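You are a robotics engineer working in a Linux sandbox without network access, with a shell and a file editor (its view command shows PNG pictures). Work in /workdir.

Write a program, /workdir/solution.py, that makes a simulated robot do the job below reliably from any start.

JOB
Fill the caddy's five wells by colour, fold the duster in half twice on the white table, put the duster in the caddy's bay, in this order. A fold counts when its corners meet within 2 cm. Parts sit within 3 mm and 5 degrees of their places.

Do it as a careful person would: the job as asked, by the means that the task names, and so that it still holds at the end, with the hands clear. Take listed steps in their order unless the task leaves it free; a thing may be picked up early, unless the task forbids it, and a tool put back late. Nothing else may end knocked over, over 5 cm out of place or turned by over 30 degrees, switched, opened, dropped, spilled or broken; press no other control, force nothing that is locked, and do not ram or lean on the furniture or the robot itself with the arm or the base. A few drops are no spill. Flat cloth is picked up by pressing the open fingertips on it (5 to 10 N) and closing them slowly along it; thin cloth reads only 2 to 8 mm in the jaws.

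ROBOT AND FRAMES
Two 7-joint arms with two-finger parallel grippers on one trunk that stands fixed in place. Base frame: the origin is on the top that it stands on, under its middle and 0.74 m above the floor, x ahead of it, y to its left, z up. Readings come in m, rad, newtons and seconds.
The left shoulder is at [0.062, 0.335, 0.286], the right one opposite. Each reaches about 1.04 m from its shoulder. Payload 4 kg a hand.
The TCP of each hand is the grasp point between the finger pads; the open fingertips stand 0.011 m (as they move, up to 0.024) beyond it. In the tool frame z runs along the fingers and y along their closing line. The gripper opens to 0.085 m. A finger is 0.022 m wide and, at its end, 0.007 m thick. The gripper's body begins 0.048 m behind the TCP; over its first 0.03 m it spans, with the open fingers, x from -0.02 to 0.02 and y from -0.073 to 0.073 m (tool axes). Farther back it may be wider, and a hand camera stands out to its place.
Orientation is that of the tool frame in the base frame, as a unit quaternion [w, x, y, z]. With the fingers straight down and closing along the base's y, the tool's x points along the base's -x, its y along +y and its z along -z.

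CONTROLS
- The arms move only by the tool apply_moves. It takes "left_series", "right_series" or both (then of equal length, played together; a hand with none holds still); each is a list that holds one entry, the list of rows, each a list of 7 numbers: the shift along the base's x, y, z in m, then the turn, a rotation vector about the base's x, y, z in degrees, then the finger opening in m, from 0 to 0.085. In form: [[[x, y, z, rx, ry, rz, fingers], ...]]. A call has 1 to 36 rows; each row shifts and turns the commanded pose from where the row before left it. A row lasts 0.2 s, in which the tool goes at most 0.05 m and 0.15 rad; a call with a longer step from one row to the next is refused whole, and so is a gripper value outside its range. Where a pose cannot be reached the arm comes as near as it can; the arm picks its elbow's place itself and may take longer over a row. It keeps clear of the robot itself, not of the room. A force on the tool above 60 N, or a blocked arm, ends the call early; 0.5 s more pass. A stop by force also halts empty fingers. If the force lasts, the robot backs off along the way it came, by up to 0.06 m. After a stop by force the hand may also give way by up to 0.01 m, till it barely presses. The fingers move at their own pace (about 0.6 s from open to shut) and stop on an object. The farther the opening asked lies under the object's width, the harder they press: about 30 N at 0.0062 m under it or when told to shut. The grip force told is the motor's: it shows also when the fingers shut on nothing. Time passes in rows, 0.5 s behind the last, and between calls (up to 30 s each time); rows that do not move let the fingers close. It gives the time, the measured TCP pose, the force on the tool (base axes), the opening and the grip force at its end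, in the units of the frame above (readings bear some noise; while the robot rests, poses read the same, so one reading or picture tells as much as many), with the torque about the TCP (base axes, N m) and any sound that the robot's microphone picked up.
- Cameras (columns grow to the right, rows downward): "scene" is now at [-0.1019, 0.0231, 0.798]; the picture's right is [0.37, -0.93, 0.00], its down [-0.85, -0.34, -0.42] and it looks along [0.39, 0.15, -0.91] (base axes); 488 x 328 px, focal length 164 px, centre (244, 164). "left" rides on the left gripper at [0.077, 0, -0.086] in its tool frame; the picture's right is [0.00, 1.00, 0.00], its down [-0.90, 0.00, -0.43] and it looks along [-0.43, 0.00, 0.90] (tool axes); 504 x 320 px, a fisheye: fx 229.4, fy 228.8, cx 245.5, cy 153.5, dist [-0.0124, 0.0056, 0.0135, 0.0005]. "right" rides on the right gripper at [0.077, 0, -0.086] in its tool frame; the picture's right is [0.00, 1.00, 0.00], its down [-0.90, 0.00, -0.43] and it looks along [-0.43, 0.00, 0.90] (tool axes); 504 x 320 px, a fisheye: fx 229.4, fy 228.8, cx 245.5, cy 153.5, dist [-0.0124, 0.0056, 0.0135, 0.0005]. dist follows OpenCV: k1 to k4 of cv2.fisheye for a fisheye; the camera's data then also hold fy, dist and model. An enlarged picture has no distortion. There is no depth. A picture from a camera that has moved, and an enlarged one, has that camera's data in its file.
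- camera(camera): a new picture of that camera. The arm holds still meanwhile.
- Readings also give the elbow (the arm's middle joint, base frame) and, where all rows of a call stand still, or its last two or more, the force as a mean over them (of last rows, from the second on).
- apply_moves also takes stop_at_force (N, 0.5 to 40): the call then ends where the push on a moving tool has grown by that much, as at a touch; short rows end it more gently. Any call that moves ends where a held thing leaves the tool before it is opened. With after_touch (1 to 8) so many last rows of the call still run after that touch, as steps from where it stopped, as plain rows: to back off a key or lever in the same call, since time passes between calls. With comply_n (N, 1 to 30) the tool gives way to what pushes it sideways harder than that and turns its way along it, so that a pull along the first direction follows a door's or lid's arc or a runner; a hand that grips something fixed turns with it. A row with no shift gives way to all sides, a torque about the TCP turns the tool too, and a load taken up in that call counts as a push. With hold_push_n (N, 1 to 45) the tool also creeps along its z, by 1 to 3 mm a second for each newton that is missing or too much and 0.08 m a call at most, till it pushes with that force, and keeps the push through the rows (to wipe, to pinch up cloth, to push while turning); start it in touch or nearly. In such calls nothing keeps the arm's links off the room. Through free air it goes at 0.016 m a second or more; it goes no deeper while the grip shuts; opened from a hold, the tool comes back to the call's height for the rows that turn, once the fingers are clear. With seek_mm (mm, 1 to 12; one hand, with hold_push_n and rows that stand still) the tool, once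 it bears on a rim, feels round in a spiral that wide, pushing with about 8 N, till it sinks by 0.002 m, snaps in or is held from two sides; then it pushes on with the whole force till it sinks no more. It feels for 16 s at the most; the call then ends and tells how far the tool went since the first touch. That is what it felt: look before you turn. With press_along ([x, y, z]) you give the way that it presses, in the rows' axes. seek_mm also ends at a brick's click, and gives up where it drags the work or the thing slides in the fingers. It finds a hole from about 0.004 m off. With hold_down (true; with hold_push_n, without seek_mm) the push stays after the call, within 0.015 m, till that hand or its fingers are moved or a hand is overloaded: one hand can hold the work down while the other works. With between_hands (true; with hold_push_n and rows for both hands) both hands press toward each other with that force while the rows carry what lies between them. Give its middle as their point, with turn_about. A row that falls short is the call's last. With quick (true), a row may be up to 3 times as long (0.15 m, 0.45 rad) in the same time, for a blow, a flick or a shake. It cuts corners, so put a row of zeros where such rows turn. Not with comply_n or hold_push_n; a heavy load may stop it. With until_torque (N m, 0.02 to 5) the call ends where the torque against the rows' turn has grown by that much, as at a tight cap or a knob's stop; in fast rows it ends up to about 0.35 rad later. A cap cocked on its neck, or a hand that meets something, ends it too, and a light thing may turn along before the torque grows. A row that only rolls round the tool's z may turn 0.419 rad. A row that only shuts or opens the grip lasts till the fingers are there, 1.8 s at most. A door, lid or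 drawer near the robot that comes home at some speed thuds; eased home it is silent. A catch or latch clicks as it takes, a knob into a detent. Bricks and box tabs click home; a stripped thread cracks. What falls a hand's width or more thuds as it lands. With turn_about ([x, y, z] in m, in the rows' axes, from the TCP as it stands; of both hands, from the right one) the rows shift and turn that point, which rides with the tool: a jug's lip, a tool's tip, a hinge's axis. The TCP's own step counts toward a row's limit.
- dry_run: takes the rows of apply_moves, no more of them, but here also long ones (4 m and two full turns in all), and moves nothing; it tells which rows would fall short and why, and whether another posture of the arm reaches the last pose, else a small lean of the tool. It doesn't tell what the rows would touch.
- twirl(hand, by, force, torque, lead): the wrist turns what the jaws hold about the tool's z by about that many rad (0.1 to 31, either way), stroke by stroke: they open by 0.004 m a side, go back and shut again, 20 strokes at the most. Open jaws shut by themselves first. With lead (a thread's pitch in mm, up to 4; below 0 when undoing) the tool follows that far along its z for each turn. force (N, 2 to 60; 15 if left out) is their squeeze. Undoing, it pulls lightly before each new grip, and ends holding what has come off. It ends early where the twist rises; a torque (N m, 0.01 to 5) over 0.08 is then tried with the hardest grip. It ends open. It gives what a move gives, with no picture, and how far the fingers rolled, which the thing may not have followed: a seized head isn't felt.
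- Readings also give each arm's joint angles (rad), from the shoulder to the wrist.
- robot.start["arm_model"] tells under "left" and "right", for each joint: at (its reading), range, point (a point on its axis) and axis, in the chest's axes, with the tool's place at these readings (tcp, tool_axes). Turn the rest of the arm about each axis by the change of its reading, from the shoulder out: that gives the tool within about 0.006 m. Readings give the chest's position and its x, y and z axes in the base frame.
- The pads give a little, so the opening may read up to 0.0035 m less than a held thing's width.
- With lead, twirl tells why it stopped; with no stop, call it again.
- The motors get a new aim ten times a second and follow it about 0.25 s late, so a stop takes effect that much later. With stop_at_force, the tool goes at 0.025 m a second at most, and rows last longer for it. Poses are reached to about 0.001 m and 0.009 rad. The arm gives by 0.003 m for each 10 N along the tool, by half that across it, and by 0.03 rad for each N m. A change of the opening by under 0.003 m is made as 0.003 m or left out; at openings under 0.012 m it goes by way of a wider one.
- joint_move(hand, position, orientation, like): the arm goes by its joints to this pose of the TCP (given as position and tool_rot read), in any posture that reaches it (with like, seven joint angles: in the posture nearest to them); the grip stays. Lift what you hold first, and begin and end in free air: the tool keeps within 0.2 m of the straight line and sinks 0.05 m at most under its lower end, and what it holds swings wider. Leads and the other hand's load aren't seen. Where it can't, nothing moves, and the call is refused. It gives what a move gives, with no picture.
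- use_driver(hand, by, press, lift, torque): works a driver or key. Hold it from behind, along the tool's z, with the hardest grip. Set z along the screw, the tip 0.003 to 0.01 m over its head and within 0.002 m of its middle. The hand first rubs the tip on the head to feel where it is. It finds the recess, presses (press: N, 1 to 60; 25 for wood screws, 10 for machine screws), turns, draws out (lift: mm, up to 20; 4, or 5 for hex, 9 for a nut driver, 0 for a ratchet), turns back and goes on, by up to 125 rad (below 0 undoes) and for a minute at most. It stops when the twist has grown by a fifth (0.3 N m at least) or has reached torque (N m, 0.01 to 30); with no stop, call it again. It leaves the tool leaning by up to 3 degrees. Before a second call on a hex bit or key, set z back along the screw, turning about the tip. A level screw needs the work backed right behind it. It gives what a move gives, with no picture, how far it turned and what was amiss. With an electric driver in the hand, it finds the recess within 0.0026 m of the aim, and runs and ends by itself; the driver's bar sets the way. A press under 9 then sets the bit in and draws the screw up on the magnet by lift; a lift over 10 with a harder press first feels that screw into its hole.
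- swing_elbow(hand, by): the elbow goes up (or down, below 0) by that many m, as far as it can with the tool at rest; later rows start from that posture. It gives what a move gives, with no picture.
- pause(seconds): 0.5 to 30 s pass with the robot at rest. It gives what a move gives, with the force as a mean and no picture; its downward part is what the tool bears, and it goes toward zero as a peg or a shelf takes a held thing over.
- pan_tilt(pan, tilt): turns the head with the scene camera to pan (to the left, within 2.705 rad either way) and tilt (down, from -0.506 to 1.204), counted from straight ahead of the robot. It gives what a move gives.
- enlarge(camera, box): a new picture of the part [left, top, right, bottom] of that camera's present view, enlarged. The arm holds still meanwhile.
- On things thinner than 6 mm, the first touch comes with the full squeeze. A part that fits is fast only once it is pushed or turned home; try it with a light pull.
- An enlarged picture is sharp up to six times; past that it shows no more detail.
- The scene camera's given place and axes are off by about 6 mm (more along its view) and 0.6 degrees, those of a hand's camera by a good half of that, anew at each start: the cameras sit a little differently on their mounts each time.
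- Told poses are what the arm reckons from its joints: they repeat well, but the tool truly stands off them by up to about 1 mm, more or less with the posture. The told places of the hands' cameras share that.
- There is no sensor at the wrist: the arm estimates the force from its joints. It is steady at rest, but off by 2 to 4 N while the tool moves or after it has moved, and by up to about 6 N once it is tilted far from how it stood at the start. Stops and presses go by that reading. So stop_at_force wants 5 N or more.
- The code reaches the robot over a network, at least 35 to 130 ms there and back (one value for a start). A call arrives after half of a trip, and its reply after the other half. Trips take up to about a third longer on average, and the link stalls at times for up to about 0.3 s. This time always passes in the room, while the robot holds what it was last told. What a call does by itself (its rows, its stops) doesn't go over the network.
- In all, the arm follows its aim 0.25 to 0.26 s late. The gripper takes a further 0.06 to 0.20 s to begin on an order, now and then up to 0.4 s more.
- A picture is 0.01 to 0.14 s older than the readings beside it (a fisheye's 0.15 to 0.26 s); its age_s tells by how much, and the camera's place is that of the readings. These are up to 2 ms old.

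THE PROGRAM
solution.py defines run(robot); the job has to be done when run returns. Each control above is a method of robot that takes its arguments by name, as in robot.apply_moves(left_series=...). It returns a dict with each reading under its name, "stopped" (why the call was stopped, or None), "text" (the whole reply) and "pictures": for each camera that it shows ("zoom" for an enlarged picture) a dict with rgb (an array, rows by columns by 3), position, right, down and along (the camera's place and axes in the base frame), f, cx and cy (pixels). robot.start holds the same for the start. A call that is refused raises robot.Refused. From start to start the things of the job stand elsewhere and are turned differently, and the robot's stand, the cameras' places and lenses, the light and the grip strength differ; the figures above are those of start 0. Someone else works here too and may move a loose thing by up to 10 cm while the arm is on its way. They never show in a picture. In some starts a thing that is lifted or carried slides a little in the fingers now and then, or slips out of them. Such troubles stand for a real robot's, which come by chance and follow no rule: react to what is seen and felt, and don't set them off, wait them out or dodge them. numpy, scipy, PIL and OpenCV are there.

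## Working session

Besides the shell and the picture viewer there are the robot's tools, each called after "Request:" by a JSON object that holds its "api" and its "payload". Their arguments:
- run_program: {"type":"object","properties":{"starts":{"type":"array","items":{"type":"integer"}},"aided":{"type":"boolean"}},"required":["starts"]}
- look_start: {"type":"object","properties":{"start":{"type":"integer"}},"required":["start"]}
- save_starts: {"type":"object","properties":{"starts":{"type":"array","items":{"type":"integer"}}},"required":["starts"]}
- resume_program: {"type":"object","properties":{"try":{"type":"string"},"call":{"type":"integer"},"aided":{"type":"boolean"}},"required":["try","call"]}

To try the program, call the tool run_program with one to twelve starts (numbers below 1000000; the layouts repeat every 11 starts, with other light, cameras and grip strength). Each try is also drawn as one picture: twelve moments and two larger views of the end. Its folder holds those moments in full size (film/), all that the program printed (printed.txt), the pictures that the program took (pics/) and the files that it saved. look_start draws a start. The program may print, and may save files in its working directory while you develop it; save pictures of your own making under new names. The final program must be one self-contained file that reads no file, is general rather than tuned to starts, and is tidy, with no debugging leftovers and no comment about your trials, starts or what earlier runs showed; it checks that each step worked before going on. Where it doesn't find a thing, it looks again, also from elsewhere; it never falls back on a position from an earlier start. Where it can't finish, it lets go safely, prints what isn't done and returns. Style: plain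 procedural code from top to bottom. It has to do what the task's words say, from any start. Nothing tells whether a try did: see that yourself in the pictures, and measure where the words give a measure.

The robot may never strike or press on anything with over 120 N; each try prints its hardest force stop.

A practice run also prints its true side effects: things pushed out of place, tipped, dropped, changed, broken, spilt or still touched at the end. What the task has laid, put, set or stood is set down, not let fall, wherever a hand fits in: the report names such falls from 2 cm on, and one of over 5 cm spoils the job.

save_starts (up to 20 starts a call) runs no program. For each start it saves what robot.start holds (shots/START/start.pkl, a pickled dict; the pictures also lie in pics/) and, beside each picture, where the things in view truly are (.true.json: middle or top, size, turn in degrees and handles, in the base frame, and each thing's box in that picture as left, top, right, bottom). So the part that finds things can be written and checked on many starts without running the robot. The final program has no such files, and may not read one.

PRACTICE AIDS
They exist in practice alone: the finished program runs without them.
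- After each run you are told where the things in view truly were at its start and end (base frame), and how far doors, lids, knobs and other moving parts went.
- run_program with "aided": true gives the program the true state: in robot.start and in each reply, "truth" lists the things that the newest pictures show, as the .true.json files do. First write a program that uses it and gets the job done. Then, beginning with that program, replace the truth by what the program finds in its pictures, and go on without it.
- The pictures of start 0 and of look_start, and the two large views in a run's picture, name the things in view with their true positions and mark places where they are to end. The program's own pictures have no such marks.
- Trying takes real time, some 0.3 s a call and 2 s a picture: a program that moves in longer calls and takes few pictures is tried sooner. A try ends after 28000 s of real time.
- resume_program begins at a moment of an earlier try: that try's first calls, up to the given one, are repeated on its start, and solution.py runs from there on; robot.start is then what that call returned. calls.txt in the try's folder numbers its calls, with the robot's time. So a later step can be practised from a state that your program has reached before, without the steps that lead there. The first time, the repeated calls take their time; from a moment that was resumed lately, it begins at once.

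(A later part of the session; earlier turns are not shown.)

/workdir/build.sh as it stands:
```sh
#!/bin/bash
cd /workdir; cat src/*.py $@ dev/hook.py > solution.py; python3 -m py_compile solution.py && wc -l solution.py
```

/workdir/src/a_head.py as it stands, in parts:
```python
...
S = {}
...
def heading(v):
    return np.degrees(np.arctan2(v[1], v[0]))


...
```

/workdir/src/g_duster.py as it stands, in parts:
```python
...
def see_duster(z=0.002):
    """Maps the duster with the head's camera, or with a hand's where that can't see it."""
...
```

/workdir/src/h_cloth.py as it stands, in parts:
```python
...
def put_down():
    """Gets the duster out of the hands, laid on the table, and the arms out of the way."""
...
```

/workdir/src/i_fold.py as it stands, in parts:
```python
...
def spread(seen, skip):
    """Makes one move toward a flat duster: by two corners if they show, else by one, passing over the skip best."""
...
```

```bash
cd /workdir; cat src/g_duster.py src/d_table.py
```

```text
# ---------------------------------------------------------------- seeing the duster

SIDE = 0.309
FINE = 0.001


def left_of(way):
    return np.array([-way[1], way[0]])


def duster_patch(pic, places, z):
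    """Which of the places belong to the largest orange patch on the table."""
    orange = (from_above(pic, colour_map(pic, "orange"), places, z) > 0.5) & (places[..., 0] < S["edge"] + 0.01)
    labels, count = ndimage.label(orange)
    if not count:
        return orange
    return ndimage.binary_fill_holes(labels == 1 + np.argmax(np.bincount(labels[orange])[1:]))


def map_duster(pic, spots, z):
    """What the picture shows round the spots, seen from above: places, the duster's patch and its shade."""
    low, high = spots.min(0) - 0.04, spots.max(0) + 0.04
    places = np.dstack(np.meshgrid(np.arange(low[0], high[0], FINE), np.arange(low[1], high[1], FINE), indexing="ij"))
    shade = np.log(from_above(pic, pic["balanced"][..., 1], places, z, 1.0) + 0.02).astype(np.float32)
    return {"pic": pic, "places": places, "patch": duster_patch(pic, places, z), "shade": shade}


def see_duster(z=0.002):
    """Maps the duster with the head's camera, or with a hand's where that can't see it."""
    for hand, place in [("scene", None)] + [(h, (0.2, y)) for y in (0, 0.3, -0.3) for h in HANDS]:
        if hand == "scene" or view(hand, at(place, 0), 0.45, 10, (0, 40, -40)):
            wide = look(hand, [[x, y, 0] for x in (-0.15, 0.65) for y in (-0.6, 0.6)] if hand == "scene" else None)
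            spots = MAP[duster_patch(wide, MAP, z)]
            if len(spots) > 50:
                close = look(hand, [around(spot, 0.03, z, z) for spot in spots[::5]])
                return map_duster(close, spots, z)
    raise Stuck("the duster was not found on the table")


def nudged(image, shift):
    """The map as seen shift (in cells) further on."""
    return cv2.warpAffine(image, np.array([[1, 0, -shift[1]], [0, 1, -shift[0]]], float), image.shape[::-1],
                          borderMode=cv2.BORDER_REPLICATE)


def along_line(image, way, first, last):
    """The map's mean from first to last cells along way."""
    steps = np.arange(first, last + 1, 2)
    return sum(nudged(image, way * step) for step in steps) / len(steps)


def read_map(seen, image, spots):
    return ndimage.map_coordinates(image, np.moveaxis((spots - seen["places"][0, 0]) / FINE, -1, 0), order=1, mode="nearest")


def free_depth(seen, tip, inward):
    """How far in from a corner's tip the cloth lies smooth."""
    depths = np.arange(0.018, 0.08, 0.002)
    spots = tip + depths[:, None, None] * inward + np.linspace(-0.006, 0.006, 5)[:, None] * left_of(inward)
    shade = read_map(seen, ndimage.gaussian_filter(seen["shade"], 1.5), spots)
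    rough = np.abs(shade - np.median(shade[:4])).max(1) > 0.2
    return depths[np.argmax(rough)] if rough.any() else depths[-1]


def find_corners(seen):
    """The duster's corners that show, where two dark hems end at a right angle, the clearest first."""
    shade, patch = ndimage.gaussian_filter(seen["shade"], 0.8), seen["patch"].astype(np.float32)
    turns = np.arange(0, 360, 10)
    arms = np.zeros((2, len(turns)) + patch.shape, np.float32)
    for k, turn in enumerate(turns):
        way = toward(turn)
        across = left_of(way) * 5.5
        inner, outer = nudged(shade, across) - shade, nudged(shade, -across) - shade
        hem = np.clip(np.minimum(np.minimum(inner, outer + 0.08), 0.95 - inner) / 0.28, 0, 1) * patch * nudged(patch, across)
        for side, sign in enumerate((1, -1)):
            beyond = along_line(hem, sign * way, -15, -7)
            arms[side, (k + side * 18) % 36] = along_line(hem, sign * way, 7, 25) - 0.5 * beyond
    scores = np.array([np.minimum(arms[0], np.roll(arms[1], -spread, axis=0)) - 0.04 * abs(spread - 9) for spread in (8, 9, 10)])
    best = scores.max((0, 1))
    corners = []
    for i, j in np.argwhere((best == ndimage.maximum_filter(best, 21)) & (best > 0.45)):
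        spread, k = np.unravel_index(np.argmax(scores[:, :, i, j]), scores.shape[:2])
        inward = toward(turns[k] + 40 + 5 * spread)
        tip = seen["places"][i, j] - 0.0035 * inward
        outside = np.round([i, j] + 11 * toward(heading(inward) + np.array([-110, 110, 180])).T).astype(int)
        bare = 1 - patch[tuple(np.clip(outside, 0, np.array(patch.shape) - 1).T)].mean()
        if all(np.linalg.norm(tip - corner["tip"]) > 0.01 for corner in corners):
            corners.append({"tip": tip, "inward": inward, "clear": best[i, j], "bare": bare, "depth": free_depth(seen, tip, inward)})
    return sorted(corners, key=lambda corner: -corner["clear"])


def outline_of(seen):
    """The points of the duster's outline, the way into the cloth at each, and which lie on the dark hem."""
    contours, _ = cv2.findContours(seen["patch"].astype(np.uint8), cv2.RETR_EXTERNAL, cv2.CHAIN_APPROX_NONE)
    outline = seen["places"][0, 0] + max(contours, key=len)[:, 0, ::-1] * FINE
    inward = toward(heading((np.roll(outline, -8, axis=0) - np.roll(outline, 8, axis=0)).T) + 90).T
    shades = [read_map(seen, seen["shade"], outline + depth * inward) for depth in (0.002, 0.01)]
    return outline, inward, ndimage.median_filter(shades[1] - shades[0], 9, mode="wrap") > 0.22


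def four_corners(seen, hemmed=False):
    """Where the sides of a four-sided patch meet, anticlockwise: the tip and the ways to the next and the last corner.

    With hemmed, only the hem counts as a side. A corner whose sides don't show is None.
    """
    outline, inward, hem = outline_of(seen)
    box = cv2.boxPoints(cv2.minAreaRect((outline * 1000).astype(np.float32))).astype(float) / 1000
    box = box[np.argsort(heading((box - box.mean(0)).T))]
    corners = []
    for k, rough in enumerate(box):
        sides, lines = [box[k - 3] - rough, box[k - 1] - rough], []
        for side, across in (sides, sides[::-1]):
            along, off = (outline - rough) @ unit(side), (outline - rough) @ unit(across)
            near = (along > 0.025) & (along < 0.48 * np.linalg.norm(side)) & (off < 0.045) & (inward @ unit(across) > 0.9)
            points = outline[near & (hem | (not hemmed))]
            if len(points) > 0.14 * np.linalg.norm(side) / FINE:
                fit = cv2.fitLine((points * 1000).astype(np.float32), cv2.DIST_HUBER, 0, 0.01, 0.01).ravel().astype(float)
                lines.append((fit[:2] * np.sign(fit[:2] @ side), fit[2:] / 1000))
        if len(lines) < 2 or abs(lines[0][0] @ lines[1][0]) > 0.4:
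            corners.append(None)
            continue
        tip = np.linalg.solve([left_of(way) for way, _ in lines], [left_of(way) @ point for way, point in lines])
        corners.append({"tip": tip, "ways": [way for way, _ in lines]})
    return corners


def edge_middles(seen):
    """For each edge of a duster that lies nearly flat, its middle and the way in from there, or None.

    The middle is measured from each corner from which the hem runs smooth, with no second layer near.
    """
    outline, inward, hem = outline_of(seen)
    corners, middles = four_corners(seen, hemmed=True), []
    shade, steps = ndimage.gaussian_filter(seen["shade"], 2), np.arange(0.075, 0.246, 0.004)
    for k in range(4):
        marks = []
        for corner, side in ((corners[k], 0), (corners[k - 3], 1)):
            if corner is not None:
                way = corner["ways"][side]
                spots, across = corner["tip"] + steps[:, None] * way, left_of(way) * (1 - 2 * side)
                half = spots[steps < 0.19]
                if (read_map(seen, seen["patch"] * 1.0, spots + 0.02 * across).min() > 0.5
                        and np.linalg.norm(half[:, None] - outline[hem], axis=2).min(1).max() < 0.009
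                        and np.ptp(read_map(seen, shade, half + 0.018 * across)) < 0.3):
                    marks.append(corner["tip"] + SIDE / 2 * way)
        if not marks or np.linalg.norm(marks[0] - marks[-1]) > 0.018:
            middles.append(None)
            continue
        near = np.argsort(np.linalg.norm(outline - np.mean(marks, axis=0), axis=1))[:30]
        middles.append({"spot": outline[near].mean(0), "inward": unit(inward[near].mean(0)), "marks": len(marks)})
    return middles


def creases_of(seen):
    """The pairs of facing edge middles by which the duster can be folded, the surest first."""
    middles = edge_middles(seen)
    pairs = [(a, b) for a, b in zip(middles, middles[2:])
             if a and b and 0.28 < np.linalg.norm(a["spot"] - b["spot"]) < 0.32 and a["inward"] @ b["inward"] < -0.95]
    return sorted(pairs, key=lambda pair: abs(pair[0]["inward"][0]) - pair[0]["marks"] - pair[1]["marks"])


def sides_of(corners):
    return np.linalg.norm(np.roll(corners, -1, axis=0) - corners, axis=1)


def share_open(seen):
    return seen["patch"].sum() * (FINE / SIDE) ** 2


def unmoved(seen):
    """Whether the head's camera shows no cloth beside the place where the duster was seen."""
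    if seen["pic"]["camera"] != "scene":
        return True
    spots = seen["places"][seen["patch"]][::400]
    places = square(spots.mean(0), 0.33, 0.002)
    pic = look("scene", [around(spot, 0.07) for spot in spots])
    now, before = (from_above(p, colour_map(p, "orange"), places, 0.002) > 0.5 for p in (pic, seen["pic"]))
    value = from_above(pic, pic["hsv"][..., 2], places, 0.002)
    now &= value > 0.5 * np.median(value[before])
    new = now & ~ndimage.binary_dilation(before, iterations=2) & (places[..., 0] < S["edge"] - 0.005)
    new &= ndimage.binary_propagation(now & before, mask=now)
    trace("unmoved", new.sum(), now.sum())
    return new.sum() < 60


def folded_corners(seen, way):
    """The corners of the folded duster, anticlockwise, first the two of the side that faces way; None if it isn't four-sided."""
    corners = four_corners(seen)
    if None in corners:
        return None
    tips = np.array([corner["tip"] for corner in corners])
    return np.roll(tips, -np.argmax((tips + np.roll(tips, -1, axis=0)) @ way), axis=0)


# ---------------------------------------------------------------- the table and what stands on it

LEAFLET = (0.42, 0.134, 0.265)  # the length of its sloping face, how far back the top edge is, and how high


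def obstacles(but=None, duster=True):
    """What the tools have to keep clear of, as rows (x, y, radius, height)."""
    rows = [S["tall"], S["heap"]] if duster else [S["tall"]]
    if S["wells"]:
        rows.append(bay_walls())
    for part in PARTS:
        colour = part["colour"]
        if colour in S["wells"]:
            top = WELL_FLOOR + part["height"] if colour in S["filled"] else WELL_TOP
            rows.append([[*S["wells"][colour], part["radius"] + 0.005, top]])
        if colour in S["loose"] and colour != but:
            foot, axis = S["loose"][colour]
            top = part["height"] if axis[2] > 0.7 else 2 * part["radius"]
            rows.append([[*(foot + axis * part["height"] * t)[:2], part["radius"], top] for t in (0, 0.5, 1)])
    return np.vstack(rows)


def note_heap(pic):
    """Notes where the duster lies, as a thing to keep clear of."""
    cells = MAP[::2, ::2]
    seen = from_above(pic, colour_map(pic, "orange"), cells, 0.025) > 0.5
    places = cells[seen & (cells[..., 0] > -0.1) & (cells[..., 0] < 0.55) & (np.abs(cells[..., 1]) < 0.45)]
    S["heap"] = np.column_stack([places, np.full(len(places), 0.012), np.full(len(places), 0.075)])


def on_leaflet(stands, spots):
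    """Points of the leaflet's face for its stands (x, y, heading); spots are (across, up), 0 to 1 on the face."""
    stands = np.atleast_2d(stands)
    front = toward(stands[:, 2]).T[:, None]
    across, up = spots[:, :1] - 0.5, spots[:, 1:]
    flat = stands[:, None, :2] + front * LEAFLET[1] * (0.5 - up) + front[..., ::-1] * [-1, 1] * LEAFLET[0] * across
    return np.concatenate([flat, np.broadcast_to(LEAFLET[2] * up, flat.shape[:2] + (1,))], axis=2)


def find_leaflet(pic, value):
    """Where the leaflet stands (x, y, the heading of its face), by its print and then by its outline."""
    paper = ndimage.grey_closing(value, 9)
    plain = ndimage.minimum_filter(pic["hsv"][..., 1], 9) < 0.13
    printed = (paper - value > 0.1 * paper) & (paper > 0.78) & plain & (ndimage.maximum_filter(colour_map(pic, "orange"), 7) < 0.3)
    dense = np.clip(ndimage.uniform_filter(printed.astype(float), 11) / 0.15, 0, 1)
    inside = np.array(list(itertools.product(np.linspace(0.06, 0.94, 7), np.linspace(0.1, 0.9, 4))))
    rim = np.array([spot for t in np.linspace(0.04, 0.96, 16) for spot in ((t, 0), (t, 1), (0, t), (1, t))])
    outward = ((rim == 1) * 1.0 - (rim == 0)) / [LEAFLET[0], LEAFLET[2]]

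    def shown(image, stands, spots):
        return sample(image, project(pic, on_leaflet(stands, spots)))

    def edges(stand):
        steps = [shown(value, stand, rim + outward * d) for d in (-0.004, 0.004)]
        return np.sqrt(np.minimum(np.abs(steps[0] - steps[1]), 0.25)).mean()

    stands = np.array([(x, y, turn + 180 * (x > 0.2)) for x in np.arange(-0.25, 0.56, 0.02)
                       for y in np.arange(-0.7, 0.71, 0.03) for turn in range(-56, 57, 8)])
    scores = shown(dense, stands, inside).mean(1) - shown(dense, stands, (rim + 0.04 * outward)[::5]).mean(1)
    rough = stands[np.argmax(scores)]
    near = rough + list(itertools.product(np.arange(-0.03, 0.031, 0.006), np.arange(-0.04, 0.041, 0.008), range(-8, 9, 2)))
    stand, clear = climb(edges, max(near, key=edges), [0.003, 0.004, 1])
    trace("leaflet", rough, scores.max(), stand, clear)
    return stand if scores.max() > 0.35 else None


def survey_table(pic):
    """Finds the table's far edge, a wall behind it if there is one, and the standing leaflet."""
    pic["pose"] = camera_pose(pic)
    note_heap(pic)
    places = np.dstack(np.meshgrid(np.arange(0.1, 0.85, 0.0025), np.arange(-0.25, 0.25, 0.0025), indexing="ij"))
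    x = places[..., 0]
    saturation, value = (from_above(pic, pic["hsv"][..., k], places) for k in (1, 2))
    white = np.median(value[(x < 0.35) & (saturation < 0.15)])
    duster = (from_above(pic, colour_map(pic, "orange"), places) > 0.3) & (x < 0.4)
    top = ((saturation < 0.15) & (value > 0.7 * white) | duster).mean(1)
    S["edge"] = x[np.argmax((top < 0.4) & (x[:, 0] > 0.3)), 0] - 0.005

    board = ndimage.grey_closing(value, 9)
    wall = (board - value > 0.13 * board)[(x > S["edge"] + 0.1) & (value > 0)].mean() > 0.03
    rows = [[S["edge"] + 0.015, y, 0.015, 1.0] for y in np.arange(-0.9, 0.9, 0.02)] if wall else []
    S["wall"], S["leaflet"] = wall, find_leaflet(pic, pic["hsv"][..., 2] / white)
    if S["leaflet"] is not None:
        spots = np.array(list(itertools.product(np.linspace(0, 1, 22), np.linspace(-0.04, 1, 14))))
        spots = np.vstack([spots, [(t, up) for t in np.linspace(0, 1, 22) for up in (1.2, 1.4)]])
        rows += [[x, y, 0.006, min(z + 0.02, 0.275)] for x, y, z in on_leaflet(S["leaflet"], spots)[0]]
    S["tall"] = np.reshape(rows, (-1, 4))
    trace("table", S["edge"], wall)


def drop_risk(poses, load):
    """What a slip on this way would cost: falls from high up, near an edge or onto other things."""
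    xy = poses[:, :2]
    things = obstacles()
    things = things[things[:, 3] < 0.5]
    beside = (np.linalg.norm(xy[:, None] - things[:, :2], axis=2) - things[:, 2]).min(1)
    brink = 0 if S["wall"] else np.clip((xy[:, 0] - S["edge"] + 0.14) / 0.1, 0, 2) ** 2
    fall = poses[:, 2] - load
    return np.sum(fall * 25 + np.clip(1 - beside / 0.06, 0, 1) * 3 + brink * (2 + fall * 60))
```

```bash
cd /workdir; cat src/c_see.py; cat dev/hook.py dev/resume.py dev/c2.py dev/log.sh; cat dev/param.txt; cat states.txt dev/states.txt
```

```text
# ---------------------------------------------------------------- cameras and colours

HUES = {"purple": 262, "yellow": 49, "green": 130, "red": 0, "blue": 220, "orange": 25}
HUE_SPREAD = {"purple": 22, "yellow": 12, "green": 35, "red": 12, "blue": 18, "orange": 14}


def camera_pose(pic):
    """Place and axes (rows: right, down, along) of a picture's camera, with its mount's correction."""
    axes = np.array([pic["right"], pic["down"], pic["along"]], float)
    fix = S["mount"][pic["camera"]]
    return pic["position"] + fix[:3] @ axes, Rotation.from_rotvec(fix[3:]).as_matrix() @ axes


def bend(pic, theta):
    k = pic["dist"]
    t2 = theta * theta
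    return theta * (1 + t2 * (k[0] + t2 * (k[1] + t2 * (k[2] + t2 * k[3]))))


def project(pic, points):
    """Pixels (column, row) of points given in the base frame."""
    place, axes = pic["pose"]
    c = (np.asarray(points, float) - place) @ axes.T
    if pic.get("model") == "fisheye":
        r = np.hypot(c[..., 0], c[..., 1]) + 1e-12
        scale = bend(pic, np.minimum(np.arctan2(r, c[..., 2]), 1.5)) / r
    else:
        scale = 1 / np.maximum(c[..., 2], 1e-6)
    return c[..., :2] * scale[..., None] * [pic["f"], pic.get("fy", pic["f"])] + pic["middle"]


def rays(pic, pixels):
    """Unit directions in the base frame of the lines of sight through pixels."""
    m = (np.asarray(pixels, float) - pic["middle"]) / [pic["f"], pic.get("fy", pic["f"])]
    r = np.linalg.norm(m, axis=-1) + 1e-12
    theta = np.arctan(r)
    if pic.get("model") == "fisheye":
        theta = r.copy()
        for _ in range(6):
            theta = theta * r / bend(pic, theta)
    d = np.concatenate([m * (np.sin(theta) / r)[..., None], np.cos(theta)[..., None]], axis=-1)
    return d @ pic["pose"][1]


def on_level(pic, pixels, z):
    """Where the lines of sight through pixels meet the level z."""
    d, place = rays(pic, pixels), pic["pose"][0]
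    return place + d * ((z - place[2]) / np.minimum(d[..., 2], -1e-3))[..., None]


def sample(image, pixels, outside=0.0):
    return ndimage.map_coordinates(image, [pixels[..., 1], pixels[..., 0]], order=1, cval=outside)


def prepare(pic, camera):
    """Adds to a picture its corrected pose and its white-balanced hue, saturation and value."""
    pic = dict(pic, camera=camera, middle=np.array([pic["cx"], pic["cy"]]) - 0.5)
    pic["pose"] = camera_pose(pic)
    rgb = cv2.GaussianBlur(pic["rgb"].astype(np.float32), (0, 0), 0.6) + 1
    top = rgb.max(2)
    pale = 1 - rgb.min(2) / top < 0.25
    if camera not in S["white"] and pale.sum() > 500:
        white = np.median(rgb[pale & (top >= np.percentile(top[pale], 60))], axis=0)
        S["white"][camera] = white / white.mean()
    pic["balanced"] = (rgb / S["white"].get(camera, 1.0) / 255).astype(np.float32)
    pic["hsv"] = cv2.cvtColor(pic["balanced"], cv2.COLOR_RGB2HSV)
    return pic


def colour_map(pic, colour):
    """How much each pixel is of the colour, from 0 to 1."""
    if colour not in pic:
        h, s, v = np.moveaxis(pic["hsv"], 2, 0)
        near = np.clip(2.5 * (1.2 - np.abs(wrap(h - HUES[colour])) / HUE_SPREAD[colour]), 0, 1)
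        pale = {"orange": 0.42, "yellow": 0.3, "green": 0.1}.get(colour, 0.17)
        dark = 0.14 if colour == "yellow" else 0.06
        pic[colour] = near * np.clip((s - pale) / 0.17, 0, 1) * np.clip((v - dark) / 0.06, 0, 1)
    return pic[colour]


def look(camera, points=None):
    """A new picture; with points, an enlarged one of the part of the view that holds them."""
    if points is None:
        return prepare(S["robot"].camera(camera=camera)["pictures"][camera], camera)
    lens = S["lens"][camera]
    place, axes = camera_pose(lens)
    if camera != "scene":
        turn = measured_axes(camera) @ lens["tool"].T
        place, axes = S["now"][camera + "_position"] + turn @ (place - lens["tcp"]), axes @ turn.T
    pixels = project(dict(lens, pose=(place, axes)), np.reshape(points, (-1, 3)))
    size = np.array(lens["rgb"].shape[1::-1])
    low, high = np.clip(pixels.min(0), 0, size - 40), np.clip(pixels.max(0), 40, size)
    middle, half = (low + high) / 2, np.maximum(high - low, 40) / 2
    box = np.concatenate([np.maximum(middle - half, 0), np.minimum(middle + half, size)])
    reply = S["robot"].enlarge(camera=camera, box=[int(round(edge)) for edge in box])
    return prepare(reply["pictures"]["zoom"], camera)


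def around(xy, reach, low=0.0, high=0.0):
    """Points on the rims of an upright cylinder."""
    ring = np.asarray(xy)[:2] + reach * toward(np.arange(0, 360, 15)).T
    return np.array([at(p, z) for z in (low, high) for p in ring])


def from_above(pic, image, places, z=0.0, outside=0.0):
    """What image shows at places (an array of x, y) on the level z."""
    points = np.concatenate([places, np.full(places.shape[:-1] + (1,), z)], axis=-1)
    return sample(image, project(pic, points), outside)


def square(middle, reach, cell):
    steps = np.arange(-reach, reach + cell / 2, cell)
    return np.dstack(np.meshgrid(middle[0] + steps, middle[1] + steps, indexing="ij"))


def climb(score, start, steps):
    """The parameters near start at which score is highest."""
    start, steps = np.asarray(start, float), np.asarray(steps, float)
    simplex = np.vstack([np.zeros(len(start)), np.eye(len(start))])
    best = optimize.minimize(lambda u: -score(start + u * steps), simplex[0], method="Nelder-Mead",
                             options={"initial_simplex": simplex, "xatol": 0.02, "fatol": 1e-3})
    return start + best.x * steps, -best.fun


def calibrate(camera, sightings):
    """Corrects a camera's mount from sightings (picture, pixel, key, z, place or None)."""
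    keys = sorted({key for _, _, key, _, place in sightings if place is None})
    first = [next(on_level(p, pixel, z)[:2] for p, pixel, k, z, _ in sightings if k == key) for key in keys]
    prior = np.array([0.006] * 3 + [0.01] * 3) * (1.0 if camera == "scene" else 0.6)

    def misses(u):
        S["mount"][camera] = u[:6]
        out = [u[:6] / prior]
        for pic, pixel, key, z, place in sightings:
            pic["pose"] = camera_pose(pic)
            place = u[6:].reshape(-1, 2)[keys.index(key)] if place is None else place
            out.append((on_level(pic, pixel, z)[:2] - place) / 0.0007)
        return np.concatenate(out)

    start = np.concatenate([S["mount"][camera]] + first)
    best = optimize.least_squares(misses, start, loss="soft_l1" if keys else "cauchy", f_scale=3.0, x_scale=0.001).x
    misses(best)
    return dict(zip(keys, best[6:].reshape(-1, 2)))


def view(hand, target, distance, slant, turns):
    """Brings the hand's camera to look at target, slant off the vertical, from the first turn that fits."""
    outward = heading(np.asarray(target[:2]) - S["shoulder"][hand][:2])
    for turn in turns:
        pose = make_pose((0, 0), 0, outward + turn, slant - 18.0)
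        eye = target + distance * at(toward(pose[3]) * np.sin(np.radians(slant)), np.cos(np.radians(slant)))
        pose[:3] = eye - axes_of(pose) @ [0.077, 0, -0.086]
        pose = wound(hand, pose)
        if fits(hand, pose, obstacles(), gap=0.02):
            park(other(hand))
            if travel(hand, pose):
                rest()
                return True
    return False




# ---- practice only
import time as _time
_LOG = open("log.txt", "w")
_T = {"t": 0, "n": 0, "truth": {}, "t0": _time.time()}
np.set_printoptions(precision=4, suppress=True, linewidth=200)
def trace(*a):
    print("[%d %.0fs]" % (_T["n"], _T["t"]), *[round(float(x), 4) if isinstance(x, (float, np.floating)) else x for x in a], file=_LOG, flush=True)
class _Robot:
    def __init__(self, robot):
        self._r = robot; self.start = robot.start; self.Refused = robot.Refused
        self._see(robot.start)
    def _see(self, r):
        _T["t"] = r.get("time_s", _T["t"])
        for t in r.get("truth", []) or []:
            old = _T["truth"].get(t["name"])
            _T["truth"][t["name"]] = t
    def __getattr__(self, name):
        def call(**kw):
            try:
                r = getattr(self._r, name)(**kw)
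            except self._r.Refused as e:
                trace("REFUSED", name, str(e)[:300]); raise
            _T["n"] += 1
            self._see(r)
            if name == "dry_run":
                if "fall short" in r["text"]: trace("DRY", r["text"][:200])
            elif r.get("stopped") and "stop_at_force" not in kw: trace("STOP", name, r["stopped"][:150])
            elif name == "apply_moves":
                extra = [l for l in r["text"].split("\n") if "short" in l or "sound" in l or "heard" in l]
                if extra: trace("NOTE", extra)
            if name in ("camera", "enlarge") and "truth" in r:
                import json
                with open("truth.jsonl", "a") as f: f.write(json.dumps({"n": _T["n"], "t": _T["t"], "pos": [float(x) for x in list(r["pictures"].values())[0]["position"]], "truth": r["truth"]}) + "\n")
            return r
        return call
def dump(name):
    import pickle
    def slim(p): return {k: v for k, v in p.items() if k not in ("hsv", "balanced") and k not in HUES}
    d = {k: v for k, v in S.items() if k not in ("robot", "landmarks", "head saw")}
    d["lens"] = {k: slim(v) for k, v in S["lens"].items()}
    d["calls"] = _T["n"]
    pickle.dump(d, open(name + ".pkl", "wb"))
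def _note(tag, pic):
    import pickle
    _T["k"] = _T.get("k", 0) + 1
    cv2.imwrite("s%02d_%s.png" % (_T["k"], tag), pic["rgb"][:, :, ::-1])
    t = _T["truth"].get("duster", {})
    c = np.array(t.get("own_corners", np.zeros((4, 3)))); d = np.linalg.norm(c[:, None] - c, axis=2)
    trace("TRUE", _T["k"], tag, (c * 1000).round().astype(int).tolist(), t.get("lies_open"), "dist", np.sort(d[np.triu_indices(4, 1)] * 1000).round().astype(int).tolist())
    pickle.dump((tag, {k: v for k, v in pic.items() if k not in ("hsv", "balanced") and k not in HUES}, t, S["white"].get(pic["camera"])), open("s%02d.pk" % _T["k"], "wb"))
_map_duster = map_duster
def map_duster(pic, spots, z):
    _note("seen", pic); dump("at%d" % _T["n"]); return _map_duster(pic, spots, z)
_run = run
def run(robot):
    try:
        _run(_Robot(robot))
    finally:
        dump("end")
        trace("END wall", _time.time() - _T["t0"], "cpu", _time.process_time())

# ---- practice only: go on from a saved state
def restore(robot):
    import glob, pickle
    for f in ["/workdir/runs/" + r for r in open("/workdir/dev/states.txt").read().split()]:
        try: d = pickle.load(open(f, "rb"))
        except Exception: continue
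        n = d.get("now")
        if n and abs(n["time_s"] - robot.start["time_s"]) < 4 and all(np.allclose(n[h + "_position"], robot.start[h + "_position"], atol=0.002) for h in HANDS):
            S.clear(); S.update(d); S["robot"] = robot; S["now"] = robot.start
            _T["n"] = d["calls"]; trace("restored", f)
            return
    raise RuntimeError("no state at %s" % robot.start["time_s"])
def run(robot):
    restore(robot)
    try:
        experiment()
    except Stuck as trouble:
        print("Not done:", trouble)
def true_corners():
    return np.array(_T["truth"]["duster"]["own_corners"])
def shot(tag, camera="scene", points=None):
    if points is None and camera == "scene": points = [[x, y, 0] for x in (0.03, 0.5) for y in (-0.33, 0.33)]
    pic = look(camera, points)
    _T["k"] = _T.get("k", 0) + 1
    cv2.imwrite("s%02d_%s.png" % (_T["k"], tag), pic["rgb"][:, :, ::-1])
    t = _T["truth"].get("duster", {})
    trace("shot", _T["k"], tag, t.get("own_corners"), t.get("lies_open"), t.get("top_z"))
    import pickle
    pickle.dump((tag, {k: v for k, v in pic.items() if k not in ("hsv", "balanced")}, t, S["white"].get(camera)), open("s%02d.pk" % _T["k"], "wb"))
    return pic
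def adopt(robot, f):
    import pickle
    d = pickle.load(open("/workdir/runs/" + f + "/end.pkl", "rb"))
    S.clear(); S.update(d); S["robot"] = robot; S["now"] = robot.start
    rest()
    for h in HANDS:
        S["aim"][h] = make_pose((0, 0), 0, 0, opening=S["now"][h + "_width"] if S["now"][h + "_width"] > 0.012 and S["now"][h + "_grip_force"] < 5 else 0.0); resync(h)
def run(robot):
    names = open("/workdir/dev/states.txt").read().split()
    if names[0] == "adopt": adopt(robot, names[1])
    else: restore(robot)
    try:
        experiment()
    except Stuck as trouble:
        print("Not done:", trouble)
def spans():
    look("left" if measured("left")[1] > 0.4 else "scene"); c = true_corners(); d = np.linalg.norm(c[:, None] - c, axis=2)
    return ((c - c[0] * [1, 1, 0]) * 1000).round().astype(int).tolist(), int(d.max() * 1000), c[0]
def experiment():
    hand = "left"; lay = toward(90); m = bay_frame()[0]; g = {hand: S["aim"][hand].copy()}; tilt = 50
    profile = eval(open("/workdir/dev/param.txt").read())
    stops = [carried(g, at(m + lay * a, z), 0, lay, t - tilt, 30) for a, z, t in profile]
    move_together(*stops, step=0.018); trace("end", width(hand), spans(), S["now"]["left_force"]); let_go(hand)
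    view(hand, at(m, 0), 0.33, 10, (0, 30, -30, 60, -60)); trace("bay", spans()); shot("bay", hand, around(m, 0.15))
#!/bin/bash
# usage: log.sh dir [from-pattern]
sed 's/array//g; s/np.float64//g; s/np.float32//g; s/[()]//g; s/  */ /g; s/\(\.[0-9][0-9][0-9][0-9]\)[0-9]*/\1/g' /workdir/runs/$1/log.txt | sed -n "/${2:-.}/,\$p" | grep -v -e "${3:-XXXX}" | cut -c1-${4:-210}
[(-0.53,0.2,10),(-0.3,0.2,10),(-0.135,0.2,20),(-0.135,0.172,20),(-0.05,0.165,30),(0.0,0.12,40),(0.035,0.065,50),(0.07,0.042,50)]
adopt 046_start4cat: states.txt: No such file or directory
```

```bash
cd /workdir; sed -n 1,300p src/e_find.py
```

```text
# ---------------------------------------------------------------- finding the parts and their wells

# A part's shape is a stack of sections (top, lower radius, upper radius, paint), in mm. A label
# covers only one side of its section. grip is the height at which the part is taken.
PLAIN, LABEL, PAINTED = 0, 1, 2
PARTS = (
    dict(name="glue stick", colour="purple", radius=0.0125, height=0.092, grip=0.054,
         shape=((33, 12.2, 12.2, PAINTED), (54, 12.2, 12.2, LABEL), (62, 12.2, 12.2, PAINTED), (92, 12.5, 12.5, PLAIN))),
    dict(name="oil bottle", colour="yellow", radius=0.014, height=0.088, grip=0.047,
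         shape=((25, 13.8, 13.8, PAINTED), (47, 13.8, 13.8, LABEL), (54, 14, 14, PAINTED), (59, 14, 10, PAINTED),
                (69, 7, 7, PLAIN), (88, 2.7, 2.7, PLAIN))),
    dict(name="nozzle tube", colour="green", radius=0.011, height=0.062, grip=0.049,
         shape=((27, 10.4, 10.4, PAINTED), (44, 10.4, 10.4, LABEL), (47, 10.4, 10.4, PAINTED), (61.5, 11, 11, PAINTED))),
    dict(name="paste bottle", colour="red", radius=0.012, height=0.070, grip=0.047,
         shape=((25, 12, 12, PAINTED), (47, 12, 12, LABEL), (53, 12, 12, PAINTED), (56, 12, 10, PAINTED), (70, 9, 9, PLAIN))),
    dict(name="grease pot", colour="blue", radius=0.0185, height=0.050, grip=0.046,
         shape=((15, 17.8, 17.8, PAINTED), (31, 17.8, 17.8, LABEL), (49.5, 18.5, 18.5, PAINTED))),
)
WELL_TOP, WELL_FLOOR = 0.022, 0.004
BAY = np.array([0.206, 0.2])
CIRCLE = toward(np.arange(0, 360, 10)).T


def rim_likeness(pic, part, places):
    """For a square of places, how much the picture looks like the rim of the part's well round each."""
    bright = colour_map(pic, part["colour"]) * pic["hsv"][..., 2]
    bright = bright / (np.percentile(bright[bright > 0.03], 90) if (bright > 0.03).any() else 1.0)
    cell = places[1, 0, 0] - places[0, 0, 0]
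    size = int(0.028 / cell)
    distance = np.hypot(*np.mgrid[-size:size + 1, -size:size + 1]) * cell
    rings = [np.exp(-((distance - part["radius"] - 0.003 - off) / max(cell, 0.0008)) ** 2) for off in (0, -0.0032, 0.0032)]
    kernel = sum(weight * ring / ring.sum() for ring, weight in zip(rings, (1, -0.5, -0.5)))
    return cv2.filter2D(from_above(pic, bright, places, WELL_TOP), -1, kernel)


def find_well(pic, part, middle, reach):
    """Middle of the rim of the part's well near middle, and how clearly it shows."""
    for half, cell in ((reach, 0.001 if reach < 0.2 else 0.002), (0.003, 0.00025)):
        places = square(middle, half + 0.028, cell)
        near = np.abs(places - middle).max(2) <= half
        likeness = np.where(near, rim_likeness(pic, part, places), -1)
        middle = places.reshape(-1, 2)[np.argmax(likeness)]
    return middle, likeness.max()


def refind_wells(pic):
    """Finds the row of wells again, shifted and turned as a whole; tells whether it showed."""
    middle = np.mean(list(S["wells"].values()), axis=0)
    places = square(middle, 0.24, 0.002)
    maps = {part["colour"]: np.clip(rim_likeness(pic, part, places), 0, 0.4) for part in PARTS}
    best = (0.0, None)
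    for turn in np.arange(-30, 30.1, 1.0):
        turning = np.array([toward(turn), toward(turn + 90)])
        arms = {colour: (xy - middle) @ turning for colour, xy in S["wells"].items()}
        total = sum(ndimage.shift(maps[colour], -arm / 0.002, order=1) for colour, arm in arms.items())
        if total.max() > best[0]:
            best = total.max(), {colour: places.reshape(-1, 2)[np.argmax(total)] + arm for colour, arm in arms.items()}
    trace("refind", best)
    if best[0] > 0.5:
        S["wells"] = best[1]
    return best[0] > 0.5


def find_row(pic, middle, reach):
    """The five wells, if the picture shows them in a row."""
    found = {part["colour"]: find_well(pic, part, middle, reach) for part in PARTS}
    places = np.array([xy for xy, _ in found.values()])
    spread = np.linalg.svd(places - places.mean(0), compute_uv=False)
    if min(score for _, score in found.values()) > 0.12 and spread[0] < 0.2 and spread[1] < 0.012:
        return {colour: xy for colour, (xy, _) in found.items()}
    return None


def locate_caddy():
    """Finds the wells and picks the arm that works at them."""
    for places in ([None], [(0.15, 0.55), (0.35, 0.55), (0.0, 0.62), (0.25, 0.7)]):
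        for place, hand in itertools.product(places, HANDS):
            s = np.array([1, 1 if hand == "left" else -1])
            if place is None or view(hand, at(place * s, 0), 0.48, 5, (0, 40, -40)):
                wells = find_row(look(hand), np.array([0.17, 0.55]) * s, 0.32)
                if wells:
                    S["near"], S["wells"] = hand, wells
                    return
    raise Stuck("the caddy's wells were not found")


def calibrate_on_wells():
    """Looks at the wells from three sides, which gives their places and the hand camera's mount."""
    hand = S["near"]
    middle = at(np.mean(list(S["wells"].values()), axis=0), WELL_TOP)
    sightings = []
    for distance, slant, turns in ((0.3, 10, (-75, -55, -35)), (0.3, 10, (75, 55, 35)), (0.24, 40, (10, 30, -10))):
        if any(view(hand, middle, distance + farther, slant, turns) for farther in (0.0, 0.08, 0.16)):
            pic = look(hand, [around(xy, 0.035, 0, WELL_TOP) for xy in S["wells"].values()])
            for part in PARTS:
                xy, score = find_well(pic, part, S["wells"][part["colour"]], 0.13)
                if score > 0.25:
                    sightings.append((pic, project(pic, at(xy, WELL_TOP)), part["colour"], WELL_TOP, None))
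    S["wells"].update(calibrate(hand, sightings))


def outlines(pic, part, foot, axis):
    """The part's sections as the picture would show them, (outline, paint), the farthest first."""
    across = unit(np.cross(axis, [1, 0, 0] if abs(axis[0]) < 0.8 else [0, 1, 0]))
    rim = CIRCLE @ [across, np.cross(axis, across)]
    shape = np.array(part["shape"], float)
    tops = shape[:, 0] / 1000
    levels = np.column_stack([np.append(0.0005, tops[:-1]), tops])
    points = foot + levels[..., None, None] * axis + shape[:, 1:3, None, None] / 1000 * rim
    pixels = np.clip(project(pic, points), -2000, 2000).reshape(len(shape), -1, 2).astype(np.float32)
    eye = (pic["pose"][0] - foot) @ axis
    order = np.argsort(-np.abs(np.clip(eye, levels[:, 0], levels[:, 1]) - eye))
    return [(cv2.convexHull(pixels[k])[:, 0], int(shape[k, 3])) for k in order]


def overlap(pic, part, foot, axis):
    """How well the part, at foot and along axis, matches its colour in the picture (0 to 1)."""
    sections = outlines(pic, part, foot, axis)
    pixels = np.vstack([outline for outline, paint in sections if paint != PLAIN])
    margin = 3 + 0.12 * np.ptp(pixels, axis=0).max()
    low = np.clip(pixels.min(0) - margin, 0, None).astype(int)
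    high = np.minimum(pixels.max(0) + margin, pic["rgb"].shape[1::-1]).astype(int)
    if (high - low).min() < 3:
        return 0.0
    fine = 6 if (high - low).max() < 50 else 3 if (high - low).max() < 150 else 1
    model = np.zeros((*((high - low)[::-1] * fine), 3), np.uint8)
    for outline, paint in sections:
        corners = np.round(((outline - low + 0.5) * fine - 0.5) * 16).astype(np.int32)
        cv2.fillConvexPoly(model, corners, (255 * (paint == PAINTED), 255 * (paint == LABEL), 0), 8, 4)
    model = cv2.resize(model, tuple(int(n) for n in high - low), interpolation=cv2.INTER_AREA) / np.float32(255)
    seen = colour_map(pic, part["colour"])[low[1]:high[1], low[0]:high[0]]
    painted, allowed = model[..., 0], model[..., 0] + model[..., 1]
    wrong = np.maximum(painted - seen, 0).sum() + np.maximum(seen - allowed, 0).sum()
    right = np.minimum(painted, seen).sum()
    return right / (right + wrong + 1.0)


def middle_of(part):
    """Height of the middle of the part's coloured body."""
    return max(top for top, _, _, paint in part["shape"] if paint == PAINTED) / 2000


def placed(part, middle, turn=0.0, tilt=0.0):
    """Foot and axis of the part with its body's middle at middle, tilted toward the heading turn."""
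    axis = at(toward(turn) * np.sin(np.radians(tilt)), np.cos(np.radians(tilt)))
    return np.asarray(middle) - axis * middle_of(part), axis


def upright(axis):
    return axis[2] > 0.97


def bay_frame():
    """The bay's middle and its axes: along the row of wells, and away from it to the right."""
    first, last = S["wells"]["purple"], S["wells"]["blue"]
    along = unit(last - first)
    axes = np.array([along, [along[1], -along[0]]])
    return first + [0.088, 0.138] @ axes, axes


def bay_walls():
    middle, axes = bay_frame()
    steps = np.linspace(-1, 1, 27)
    spots = np.array([spot for t in steps for spot in ((t, -1), (t, 1), (-1, t), (1, t))]) * (BAY / 2 + 0.0025)
    return [[*xy, 0.003, WELL_TOP] for xy in middle + spots @ axes]


def ground(xy):
    """Height of what a part stands on at xy: the table or the floor of the caddy's bay."""
    middle, axes = bay_frame()
    return WELL_FLOOR if np.all(np.abs(axes @ (xy[:2] - middle)) < BAY / 2) else 0.0


def fit_lying(pics, part, middle):
    """The best match of the part lying flat at middle's height: (x, y, z, heading of its top) and the score."""
    def match(u):
        return np.mean([overlap(pic, part, *placed(part, at(u, middle[2]), u[2], 90)) for pic in pics])

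    turn = max(range(0, 180, 15), key=lambda a: match([*middle[:2], a]))
    u, score = max((climb(match, [*middle[:2], a], [0.005, 0.005, 8]) for a in (turn, turn + 180)), key=lambda fit: fit[1])
    return [*u[:2], middle[2], u[2]], score


def find_part(pic, part, middle, reach):
    """The best match of the part, standing or lying, near middle: (score, foot, axis)."""
    colour = part["colour"]
    seen = ndimage.binary_closing(colour_map(pic, colour) > 0.5, iterations=2)
    _, _, stats, centres = cv2.connectedComponentsWithStats(seen.astype(np.uint8))
    best = (0.0, None, None)
    for index in 1 + np.argsort(-stats[1:, cv2.CC_STAT_AREA])[:12]:
        xy = on_level(pic, centres[index], middle_of(part))[:2]
        full = max(cv2.contourArea(outline) for outline, _ in outlines(pic, part, at(xy, 0), UP))
        ruled_out = any(np.linalg.norm(xy - place) < 0.022 for place in [S["wells"][colour]] + S["ruled out"])
        if ruled_out or np.linalg.norm(xy - middle[:2]) > reach or not 0.15 < stats[index, cv2.CC_STAT_AREA] / (full + 1) < 5:
            continue
        level = ground(xy)
        xy, score = climb(lambda u: overlap(pic, part, at(u, level), UP), xy, [0.004, 0.004])
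        best = max(best, (score, at(xy, level), UP), key=lambda match: match[0])
        if score < 0.8:
            u, score = fit_lying([pic], part, on_level(pic, centres[index], level + part["radius"]))
            best = max(best, (score - 0.08, *placed(part, u[:3], u[3], 90)), key=lambda match: match[0])
    return best


def note_parts(pic, middle, reach, but=None):
    """Notes the loose parts that the picture shows."""
    for part in PARTS:
        if part["colour"] not in S["filled"] and part["colour"] != but:
            score, foot, axis = find_part(pic, part, middle, reach)
            trace("survey", pic["camera"], part["colour"], score, foot, axis)
            if score > (0.6 if part["colour"] in S["loose"] else 0.42):
                S["loose"][part["colour"]] = foot, axis


def survey(wanted):
    """Looks where the loose parts and the duster are, from more places until the wanted ones are found."""
    def found():
        return all(part["colour"] in S["loose"] or part["colour"] in S["filled"] for part in wanted)

    middle = np.array([0.22, 0.0])
    for aside in (False, True):
        if aside:
            park(*HANDS)
        pic = look("scene", [[x, y, 0] for x in (-0.04, 0.52) for y in (-0.36, 0.36)])
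        note_heap(pic)
        note_parts(pic, middle, 0.4)
        if found():
            return
    places = [(0.13, 0.0), bay_frame()[0], (0.3, 0.25), (0.3, -0.25), (0.4, 0.0), (0.0, 0.15), (0.0, -0.15)]
    for hand in (S["near"], other(S["near"])):
        for place in places:
            if view(hand, at(place, 0), 0.33, 25, (0, 40, -40, 80, -80, 120, -120)):
                note_parts(look(hand), np.array(place), 0.3)
                if found():
                    break
        park(hand)
        if found():
            return


def study_fallen(part):
    """Measures from two sides how a part lies that is not upright; tells whether that went well."""
    colour = part["colour"]
    foot, axis = S["loose"][colour]
    middle = foot + axis * middle_of(part)
    hand, pics, sights = S["near"], [], []
    for turns in ((-50, -80, -20, -110), (50, 80, 20, 110), (0, 130, -130)):
        if len(pics) < 2 and any(view(hand, middle, distance, 30, turns) for distance in (0.2, 0.3)):
            score, foot, axis = find_part(look(hand), part, middle, 0.15)
            if score > 0.25:
                middle = foot + axis * middle_of(part)
                pics.append(look(hand, around(middle, 0.06, 0, 0.06)))
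                sights.append((pics[-1]["pose"][0], unit(middle - pics[-1]["pose"][0])))
    if len(pics) < 2:
        return False
    planes = [np.eye(3) - np.outer(way, way) for _, way in sights]
    crossing = np.linalg.solve(sum(planes), sum(plane @ eye for plane, (eye, _) in zip(planes, sights)))

    def match(u):
        return np.mean([overlap(pic, part, *placed(part, u[:3], u[3], u[4])) for pic in pics])

    flat, score = fit_lying(pics, part, at(middle, ground(middle) + part["radius"]))
    matches = [([*flat, 90], score + 0.03)]
    if score < 0.88:
        for tilt in (5, 35, 65, 90):
            turn = max(range(0, 360, 20), key=lambda a: match([*crossing, a, tilt]))
            for start in ([*crossing, turn, tilt], [*crossing, turn + 180, 180 - max(tilt, 70)]):
                matches.append(climb(match, start, [0.005, 0.005, 0.005, 8, 8]))
    u, score = max(matches, key=lambda fit: fit[1])
    trace("fallen", colour, matches[0], u, score)
    S["loose"][colour] = placed(part, u[:3], u[3], u[4])
    return score > 0.55


def calibrate_on_parts():
    """Corrects the other two cameras by the standing parts, as the near hand's camera measures them."""
    middle = at(np.mean([foot for foot, _ in S["loose"].values()], axis=0), 0)
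    places = {}
    for camera in (S["near"], "scene", other(S["near"])):
        if camera == "scene":
            park(*HANDS)
        elif not any(view(camera, middle, distance, 15, (0, 30, -30, 60, -60)) for distance in (0.38, 0.3, 0.45)):
            continue
        sightings = []
        for part in PARTS:
            colour = part["colour"]
            if colour in S["loose"] and (camera == S["near"] or colour in places):
                foot = S["loose"][colour][0]
                pic = look(camera, around(foot, 0.06, 0, 0.07))
                score, foot, axis = find_part(pic, part, foot, 0.04)
                trace("landmark", camera, colour, score, foot)
                if score > 0.7 and upright(axis) and camera == S["near"]:
                    places[colour], S["loose"][colour] = foot[:2], (foot, axis)
                elif score > 0.7 and upright(axis):
                    sightings.append((pic, project(pic, foot + UP * middle_of(part)), colour, middle_of(part), places[colour]))
        if sightings:
            calibrate(camera, sightings)
            trace("mount", camera, S["mount"][camera])
```

```bash
cd /workdir; cat > dev/c2.py <<'E'
def corner_pinch(corner):
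    return corner["tip"] + 0.032 * corner["inward"], heading(corner["inward"]) + 90, 0.036
def experiment():
    S["heap"] = np.zeros((0, 4))
    put_down(); seen = see_duster()
    for k in range(2):
        spread(seen, 0); put_down(); seen = see_duster()
E
echo 038_start4/at224.pkl > dev/states.txt; ./build.sh dev/resume.py dev/c2.py; ls runs/038_start4 | head -40; grep -n "^22[0-6]" runs/038_start4/calls.txt | cut -c1-150; dev/log.sh 038_start4 TRUE | grep TRUE
```

```text
2108 solution.py
at170.pkl
at184.pkl
at190.pkl
at196.pkl
at224.pkl
at256.pkl
at273.pkl
at290.pkl
at307.pkl
at329.pkl
at361.pkl
at375.pkl
at385.pkl
at399.pkl
at405.pkl
at411.pkl
at439.pkl
at453.pkl
at459.pkl
at465.pkl
at493.pkl
at507.pkl
at513.pkl
at519.pkl
at547.pkl
at561.pkl
at567.pkl
calls.txt
end.pkl
film
film.png
log.txt
pics
printed.txt
s01.pk
s01_seen.png
s02.pk
s02_seen.png
s03.pk
s03_seen.png
220:220 339.1 s joint_move
221:221 339.3 s dry_run
222:222 343.8 s apply_moves
223:223 343.9 s enlarge
224:224 343.9 s enlarge
225:225 345.1 s dry_run
226:226 350.3 s apply_moves
[170 225s] TRUE 1 seen [[330, 265, 1], [254, 355, 1], [351, 279, 1], [233, 133, 1]] 0.24 dist [25, 118, 123, 164, 188, 223]
[184 258s] TRUE 2 seen [[257, -14, 1], [322, 214, 2], [305, -26, 1], [304, -185, 9]] 0.61 dist [49, 159, 178, 237, 241, 399]
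[190 274s] TRUE 3 seen [[299, 57, 4], [376, 132, 1], [331, 71, 2], [315, -161, 11]] 0.39 dist [35, 76, 108, 219, 233, 299]
[196 290s] TRUE 4 seen [[427, 22, 13], [269, 137, 1], [350, 56, 1], [329, -180, 9]] 0.4 dist [85, 115, 196, 225, 237, 323]
[224 344s] TRUE 5 seen [[472, 140, 8], [173, 133, 1], [181, -63, 3], [475, -102, 3]] 0.82 dist [196, 242, 297, 299, 355, 383]
[256 410s] TRUE 6 seen [[148, 138, 9], [220, -123, 1], [457, -168, 2], [442, 141, 22]] 0.93 dist [241, 271, 294, 310, 346, 435]
[273 444s] TRUE 7 seen [[148, 138, 9], [220, -123, 1], [457, -168, 2], [442, 141, 22]] 0.93 dist [241, 271, 294, 310, 346, 435]
[290 472s] TRUE 8 seen [[148, 138, 9], [220, -123, 1], [457, -168, 2], [442, 141, 22]] 0.93 dist [241, 271, 294, 310, 346, 435]
[307 501s] TRUE 9 seen [[148, 138, 9], [220, -123, 1], [457, -168, 2], [442, 141, 22]] 0.93 dist [241, 271, 294, 310, 346, 435]
[329 543s] TRUE 10 seen [[156, 145, 13], [222, -126, 1], [459, -157, 4], [445, 141, 6]] 0.93 dist [239, 279, 289, 298, 348, 428]
[361 606s] TRUE 11 seen [[178, 165, 10], [177, -138, 13], [484, -145, 1], [452, 135, 1]] 0.97 dist [276, 282, 303, 307, 388, 436]
[375 642s] TRUE 12 seen [[329, 203, 28], [328, -16, 1], [319, -129, 1], [362, -12, 7]] 0.38 dist [35, 113, 125, 219, 221, 333]
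[385 658s] TRUE 13 seen [[321, 49, 52], [268, 50, 1], [347, -54, 1], [321, 75, 5]] 0.14 dist [54, 59, 74, 118, 131, 132]
[399 689s] TRUE 14 seen [[398, -142, 13], [331, 101, 32], [297, 100, 9], [348, -55, 7]] 0.32 dist [41, 101, 159, 163, 253, 262]
[405 706s] TRUE 15 seen [[283, -97, 1], [250, 94, 1], [354, 143, 1], [356, -16, 25]] 0.31 dist [112, 115, 155, 161, 194, 250]
[411 721s] TRUE 16 seen [[403, -149, 13], [365, 112, 2], [339, 82, 17], [308, -46, 1]] 0.33 dist [42, 133, 141, 168, 240, 264]
[439 774s] TRUE 17 seen [[491, -98, -8], [464, 183, 2], [439, 157, 16], [352, -21, 1]] 0.43 dist [39, 159, 199, 233, 261, 282]
[453 802s] TRUE 18 seen [[348, 31, 1], [316, 183, 6], [300, 176, 26], [297, 25, 1]] 0.34 dist [27, 51, 153, 155, 155, 159]
[459 818s] TRUE 19 seen [[323, -43, 1], [320, 162, 11], [323, 184, 26], [341, 17, 1]] 0.31 dist [27, 63, 147, 170, 205, 228]
[465 833s] TRUE 20 seen [[356, -20, 1], [320, 178, 4], [305, 185, 25], [335, 23, 1]] 0.34 dist [27, 48, 156, 166, 201, 213]
[493 888s] TRUE 21 seen [[410, -99, 1], [465, 165, 2], [442, 146, 11], [369, -83, 1]] 0.37 dist [31, 44, 241, 247, 266, 270]
[507 917s] TRUE 22 seen [[341, 22, 1], [317, 187, 7], [292, 178, 24], [267, -20, 1]] 0.4 dist [32, 85, 165, 167, 201, 213]
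[513 933s] TRUE 23 seen [[353, -30, 1], [320, 161, 19], [331, 193, 24], [370, 15, 1]] 0.28 dist [34, 48, 155, 184, 195, 225]
[519 948s] TRUE 24 seen [[357, -13, 1], [323, 181, 8], [299, 194, 24], [297, 10, 1]] 0.37 dist [32, 64, 173, 185, 197, 216]
[547 1012s] TRUE 25 seen [[475, -107, 3], [459, 160, 1], [430, 151, 17], [344, -71, 1]] 0.45 dist [34, 136, 239, 258, 262, 267]
[561 1040s] TRUE 26 seen [[373, -3, 1], [307, 192, 5], [290, 177, 31], [308, 13, 1]] 0.35 dist [34, 67, 168, 179, 200, 206]
[567 1056s] TRUE 27 seen [[255, -34, 51], [335, 164, 18], [332, 191, 30], [353, -4, 12]] 0.25 dist [30, 110, 169, 197, 216, 239]
```

Request:
{"api": "resume_program", "payload": {"try": "038_start4", "call": 224, "aided": true}}

```text
start 4: the program ran to its end; ended at 457 s after 59 calls; force stops 0; side effects: none; picture: runs/049_start4/film.png
truly, at the start (base frame, m): glue stick middle [0.225, -0.04, 0.046], turned -166.0 degrees; oil bottle middle [0.364, 0.069, 0.044], turned -101.0 degrees; nozzle tube middle [0.066, -0.2, 0.031], turned 100.0 degrees; paste bottle middle [0.392, -0.232, 0.035], turned -137.0 degrees; grease pot middle [0.186, 0.043, 0.025], turned 23.0 degrees; duster middle [0.295, 0.25, 0.021], its own corners [[0.33, 0.265, 0.001], [0.254, 0.355, 0.001], [0.351, 0.279, 0.001], [0.233, 0.133, 0.001]], 24% lying open; white table top [0.14, 0.25, 0.0], turned -90.0 degrees; caddy's bay top [0.323, 0.575, 0.004], turned -90.0 degrees; care caddy middle [0.29, 0.575, 0.011], turned 90.0 degrees
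truly, at the end (base frame, m): glue stick middle [0.189, 0.484, 0.05], turned -10.0 degrees; oil bottle middle [0.189, 0.527, 0.048], turned -32.0 degrees; nozzle tube middle [0.189, 0.569, 0.035], turned 159.0 degrees; paste bottle middle [0.188, 0.609, 0.039], turned -48.0 degrees; grease pot middle [0.188, 0.655, 0.029], turned 134.0 degrees; duster middle [0.306, 0.118, 0.014], its own corners [[0.332, 0.193, 0.002], [0.305, 0.235, 0.001], [0.284, 0.212, 0.002], [0.304, -0.021, 0.031]], 33% lying open; white table top [0.14, 0.25, 0.0], turned -90.0 degrees; caddy's bay top [0.325, 0.573, 0.004], turned -90.0 degrees; care caddy middle [0.293, 0.573, 0.011], turned 90.0 degrees
```

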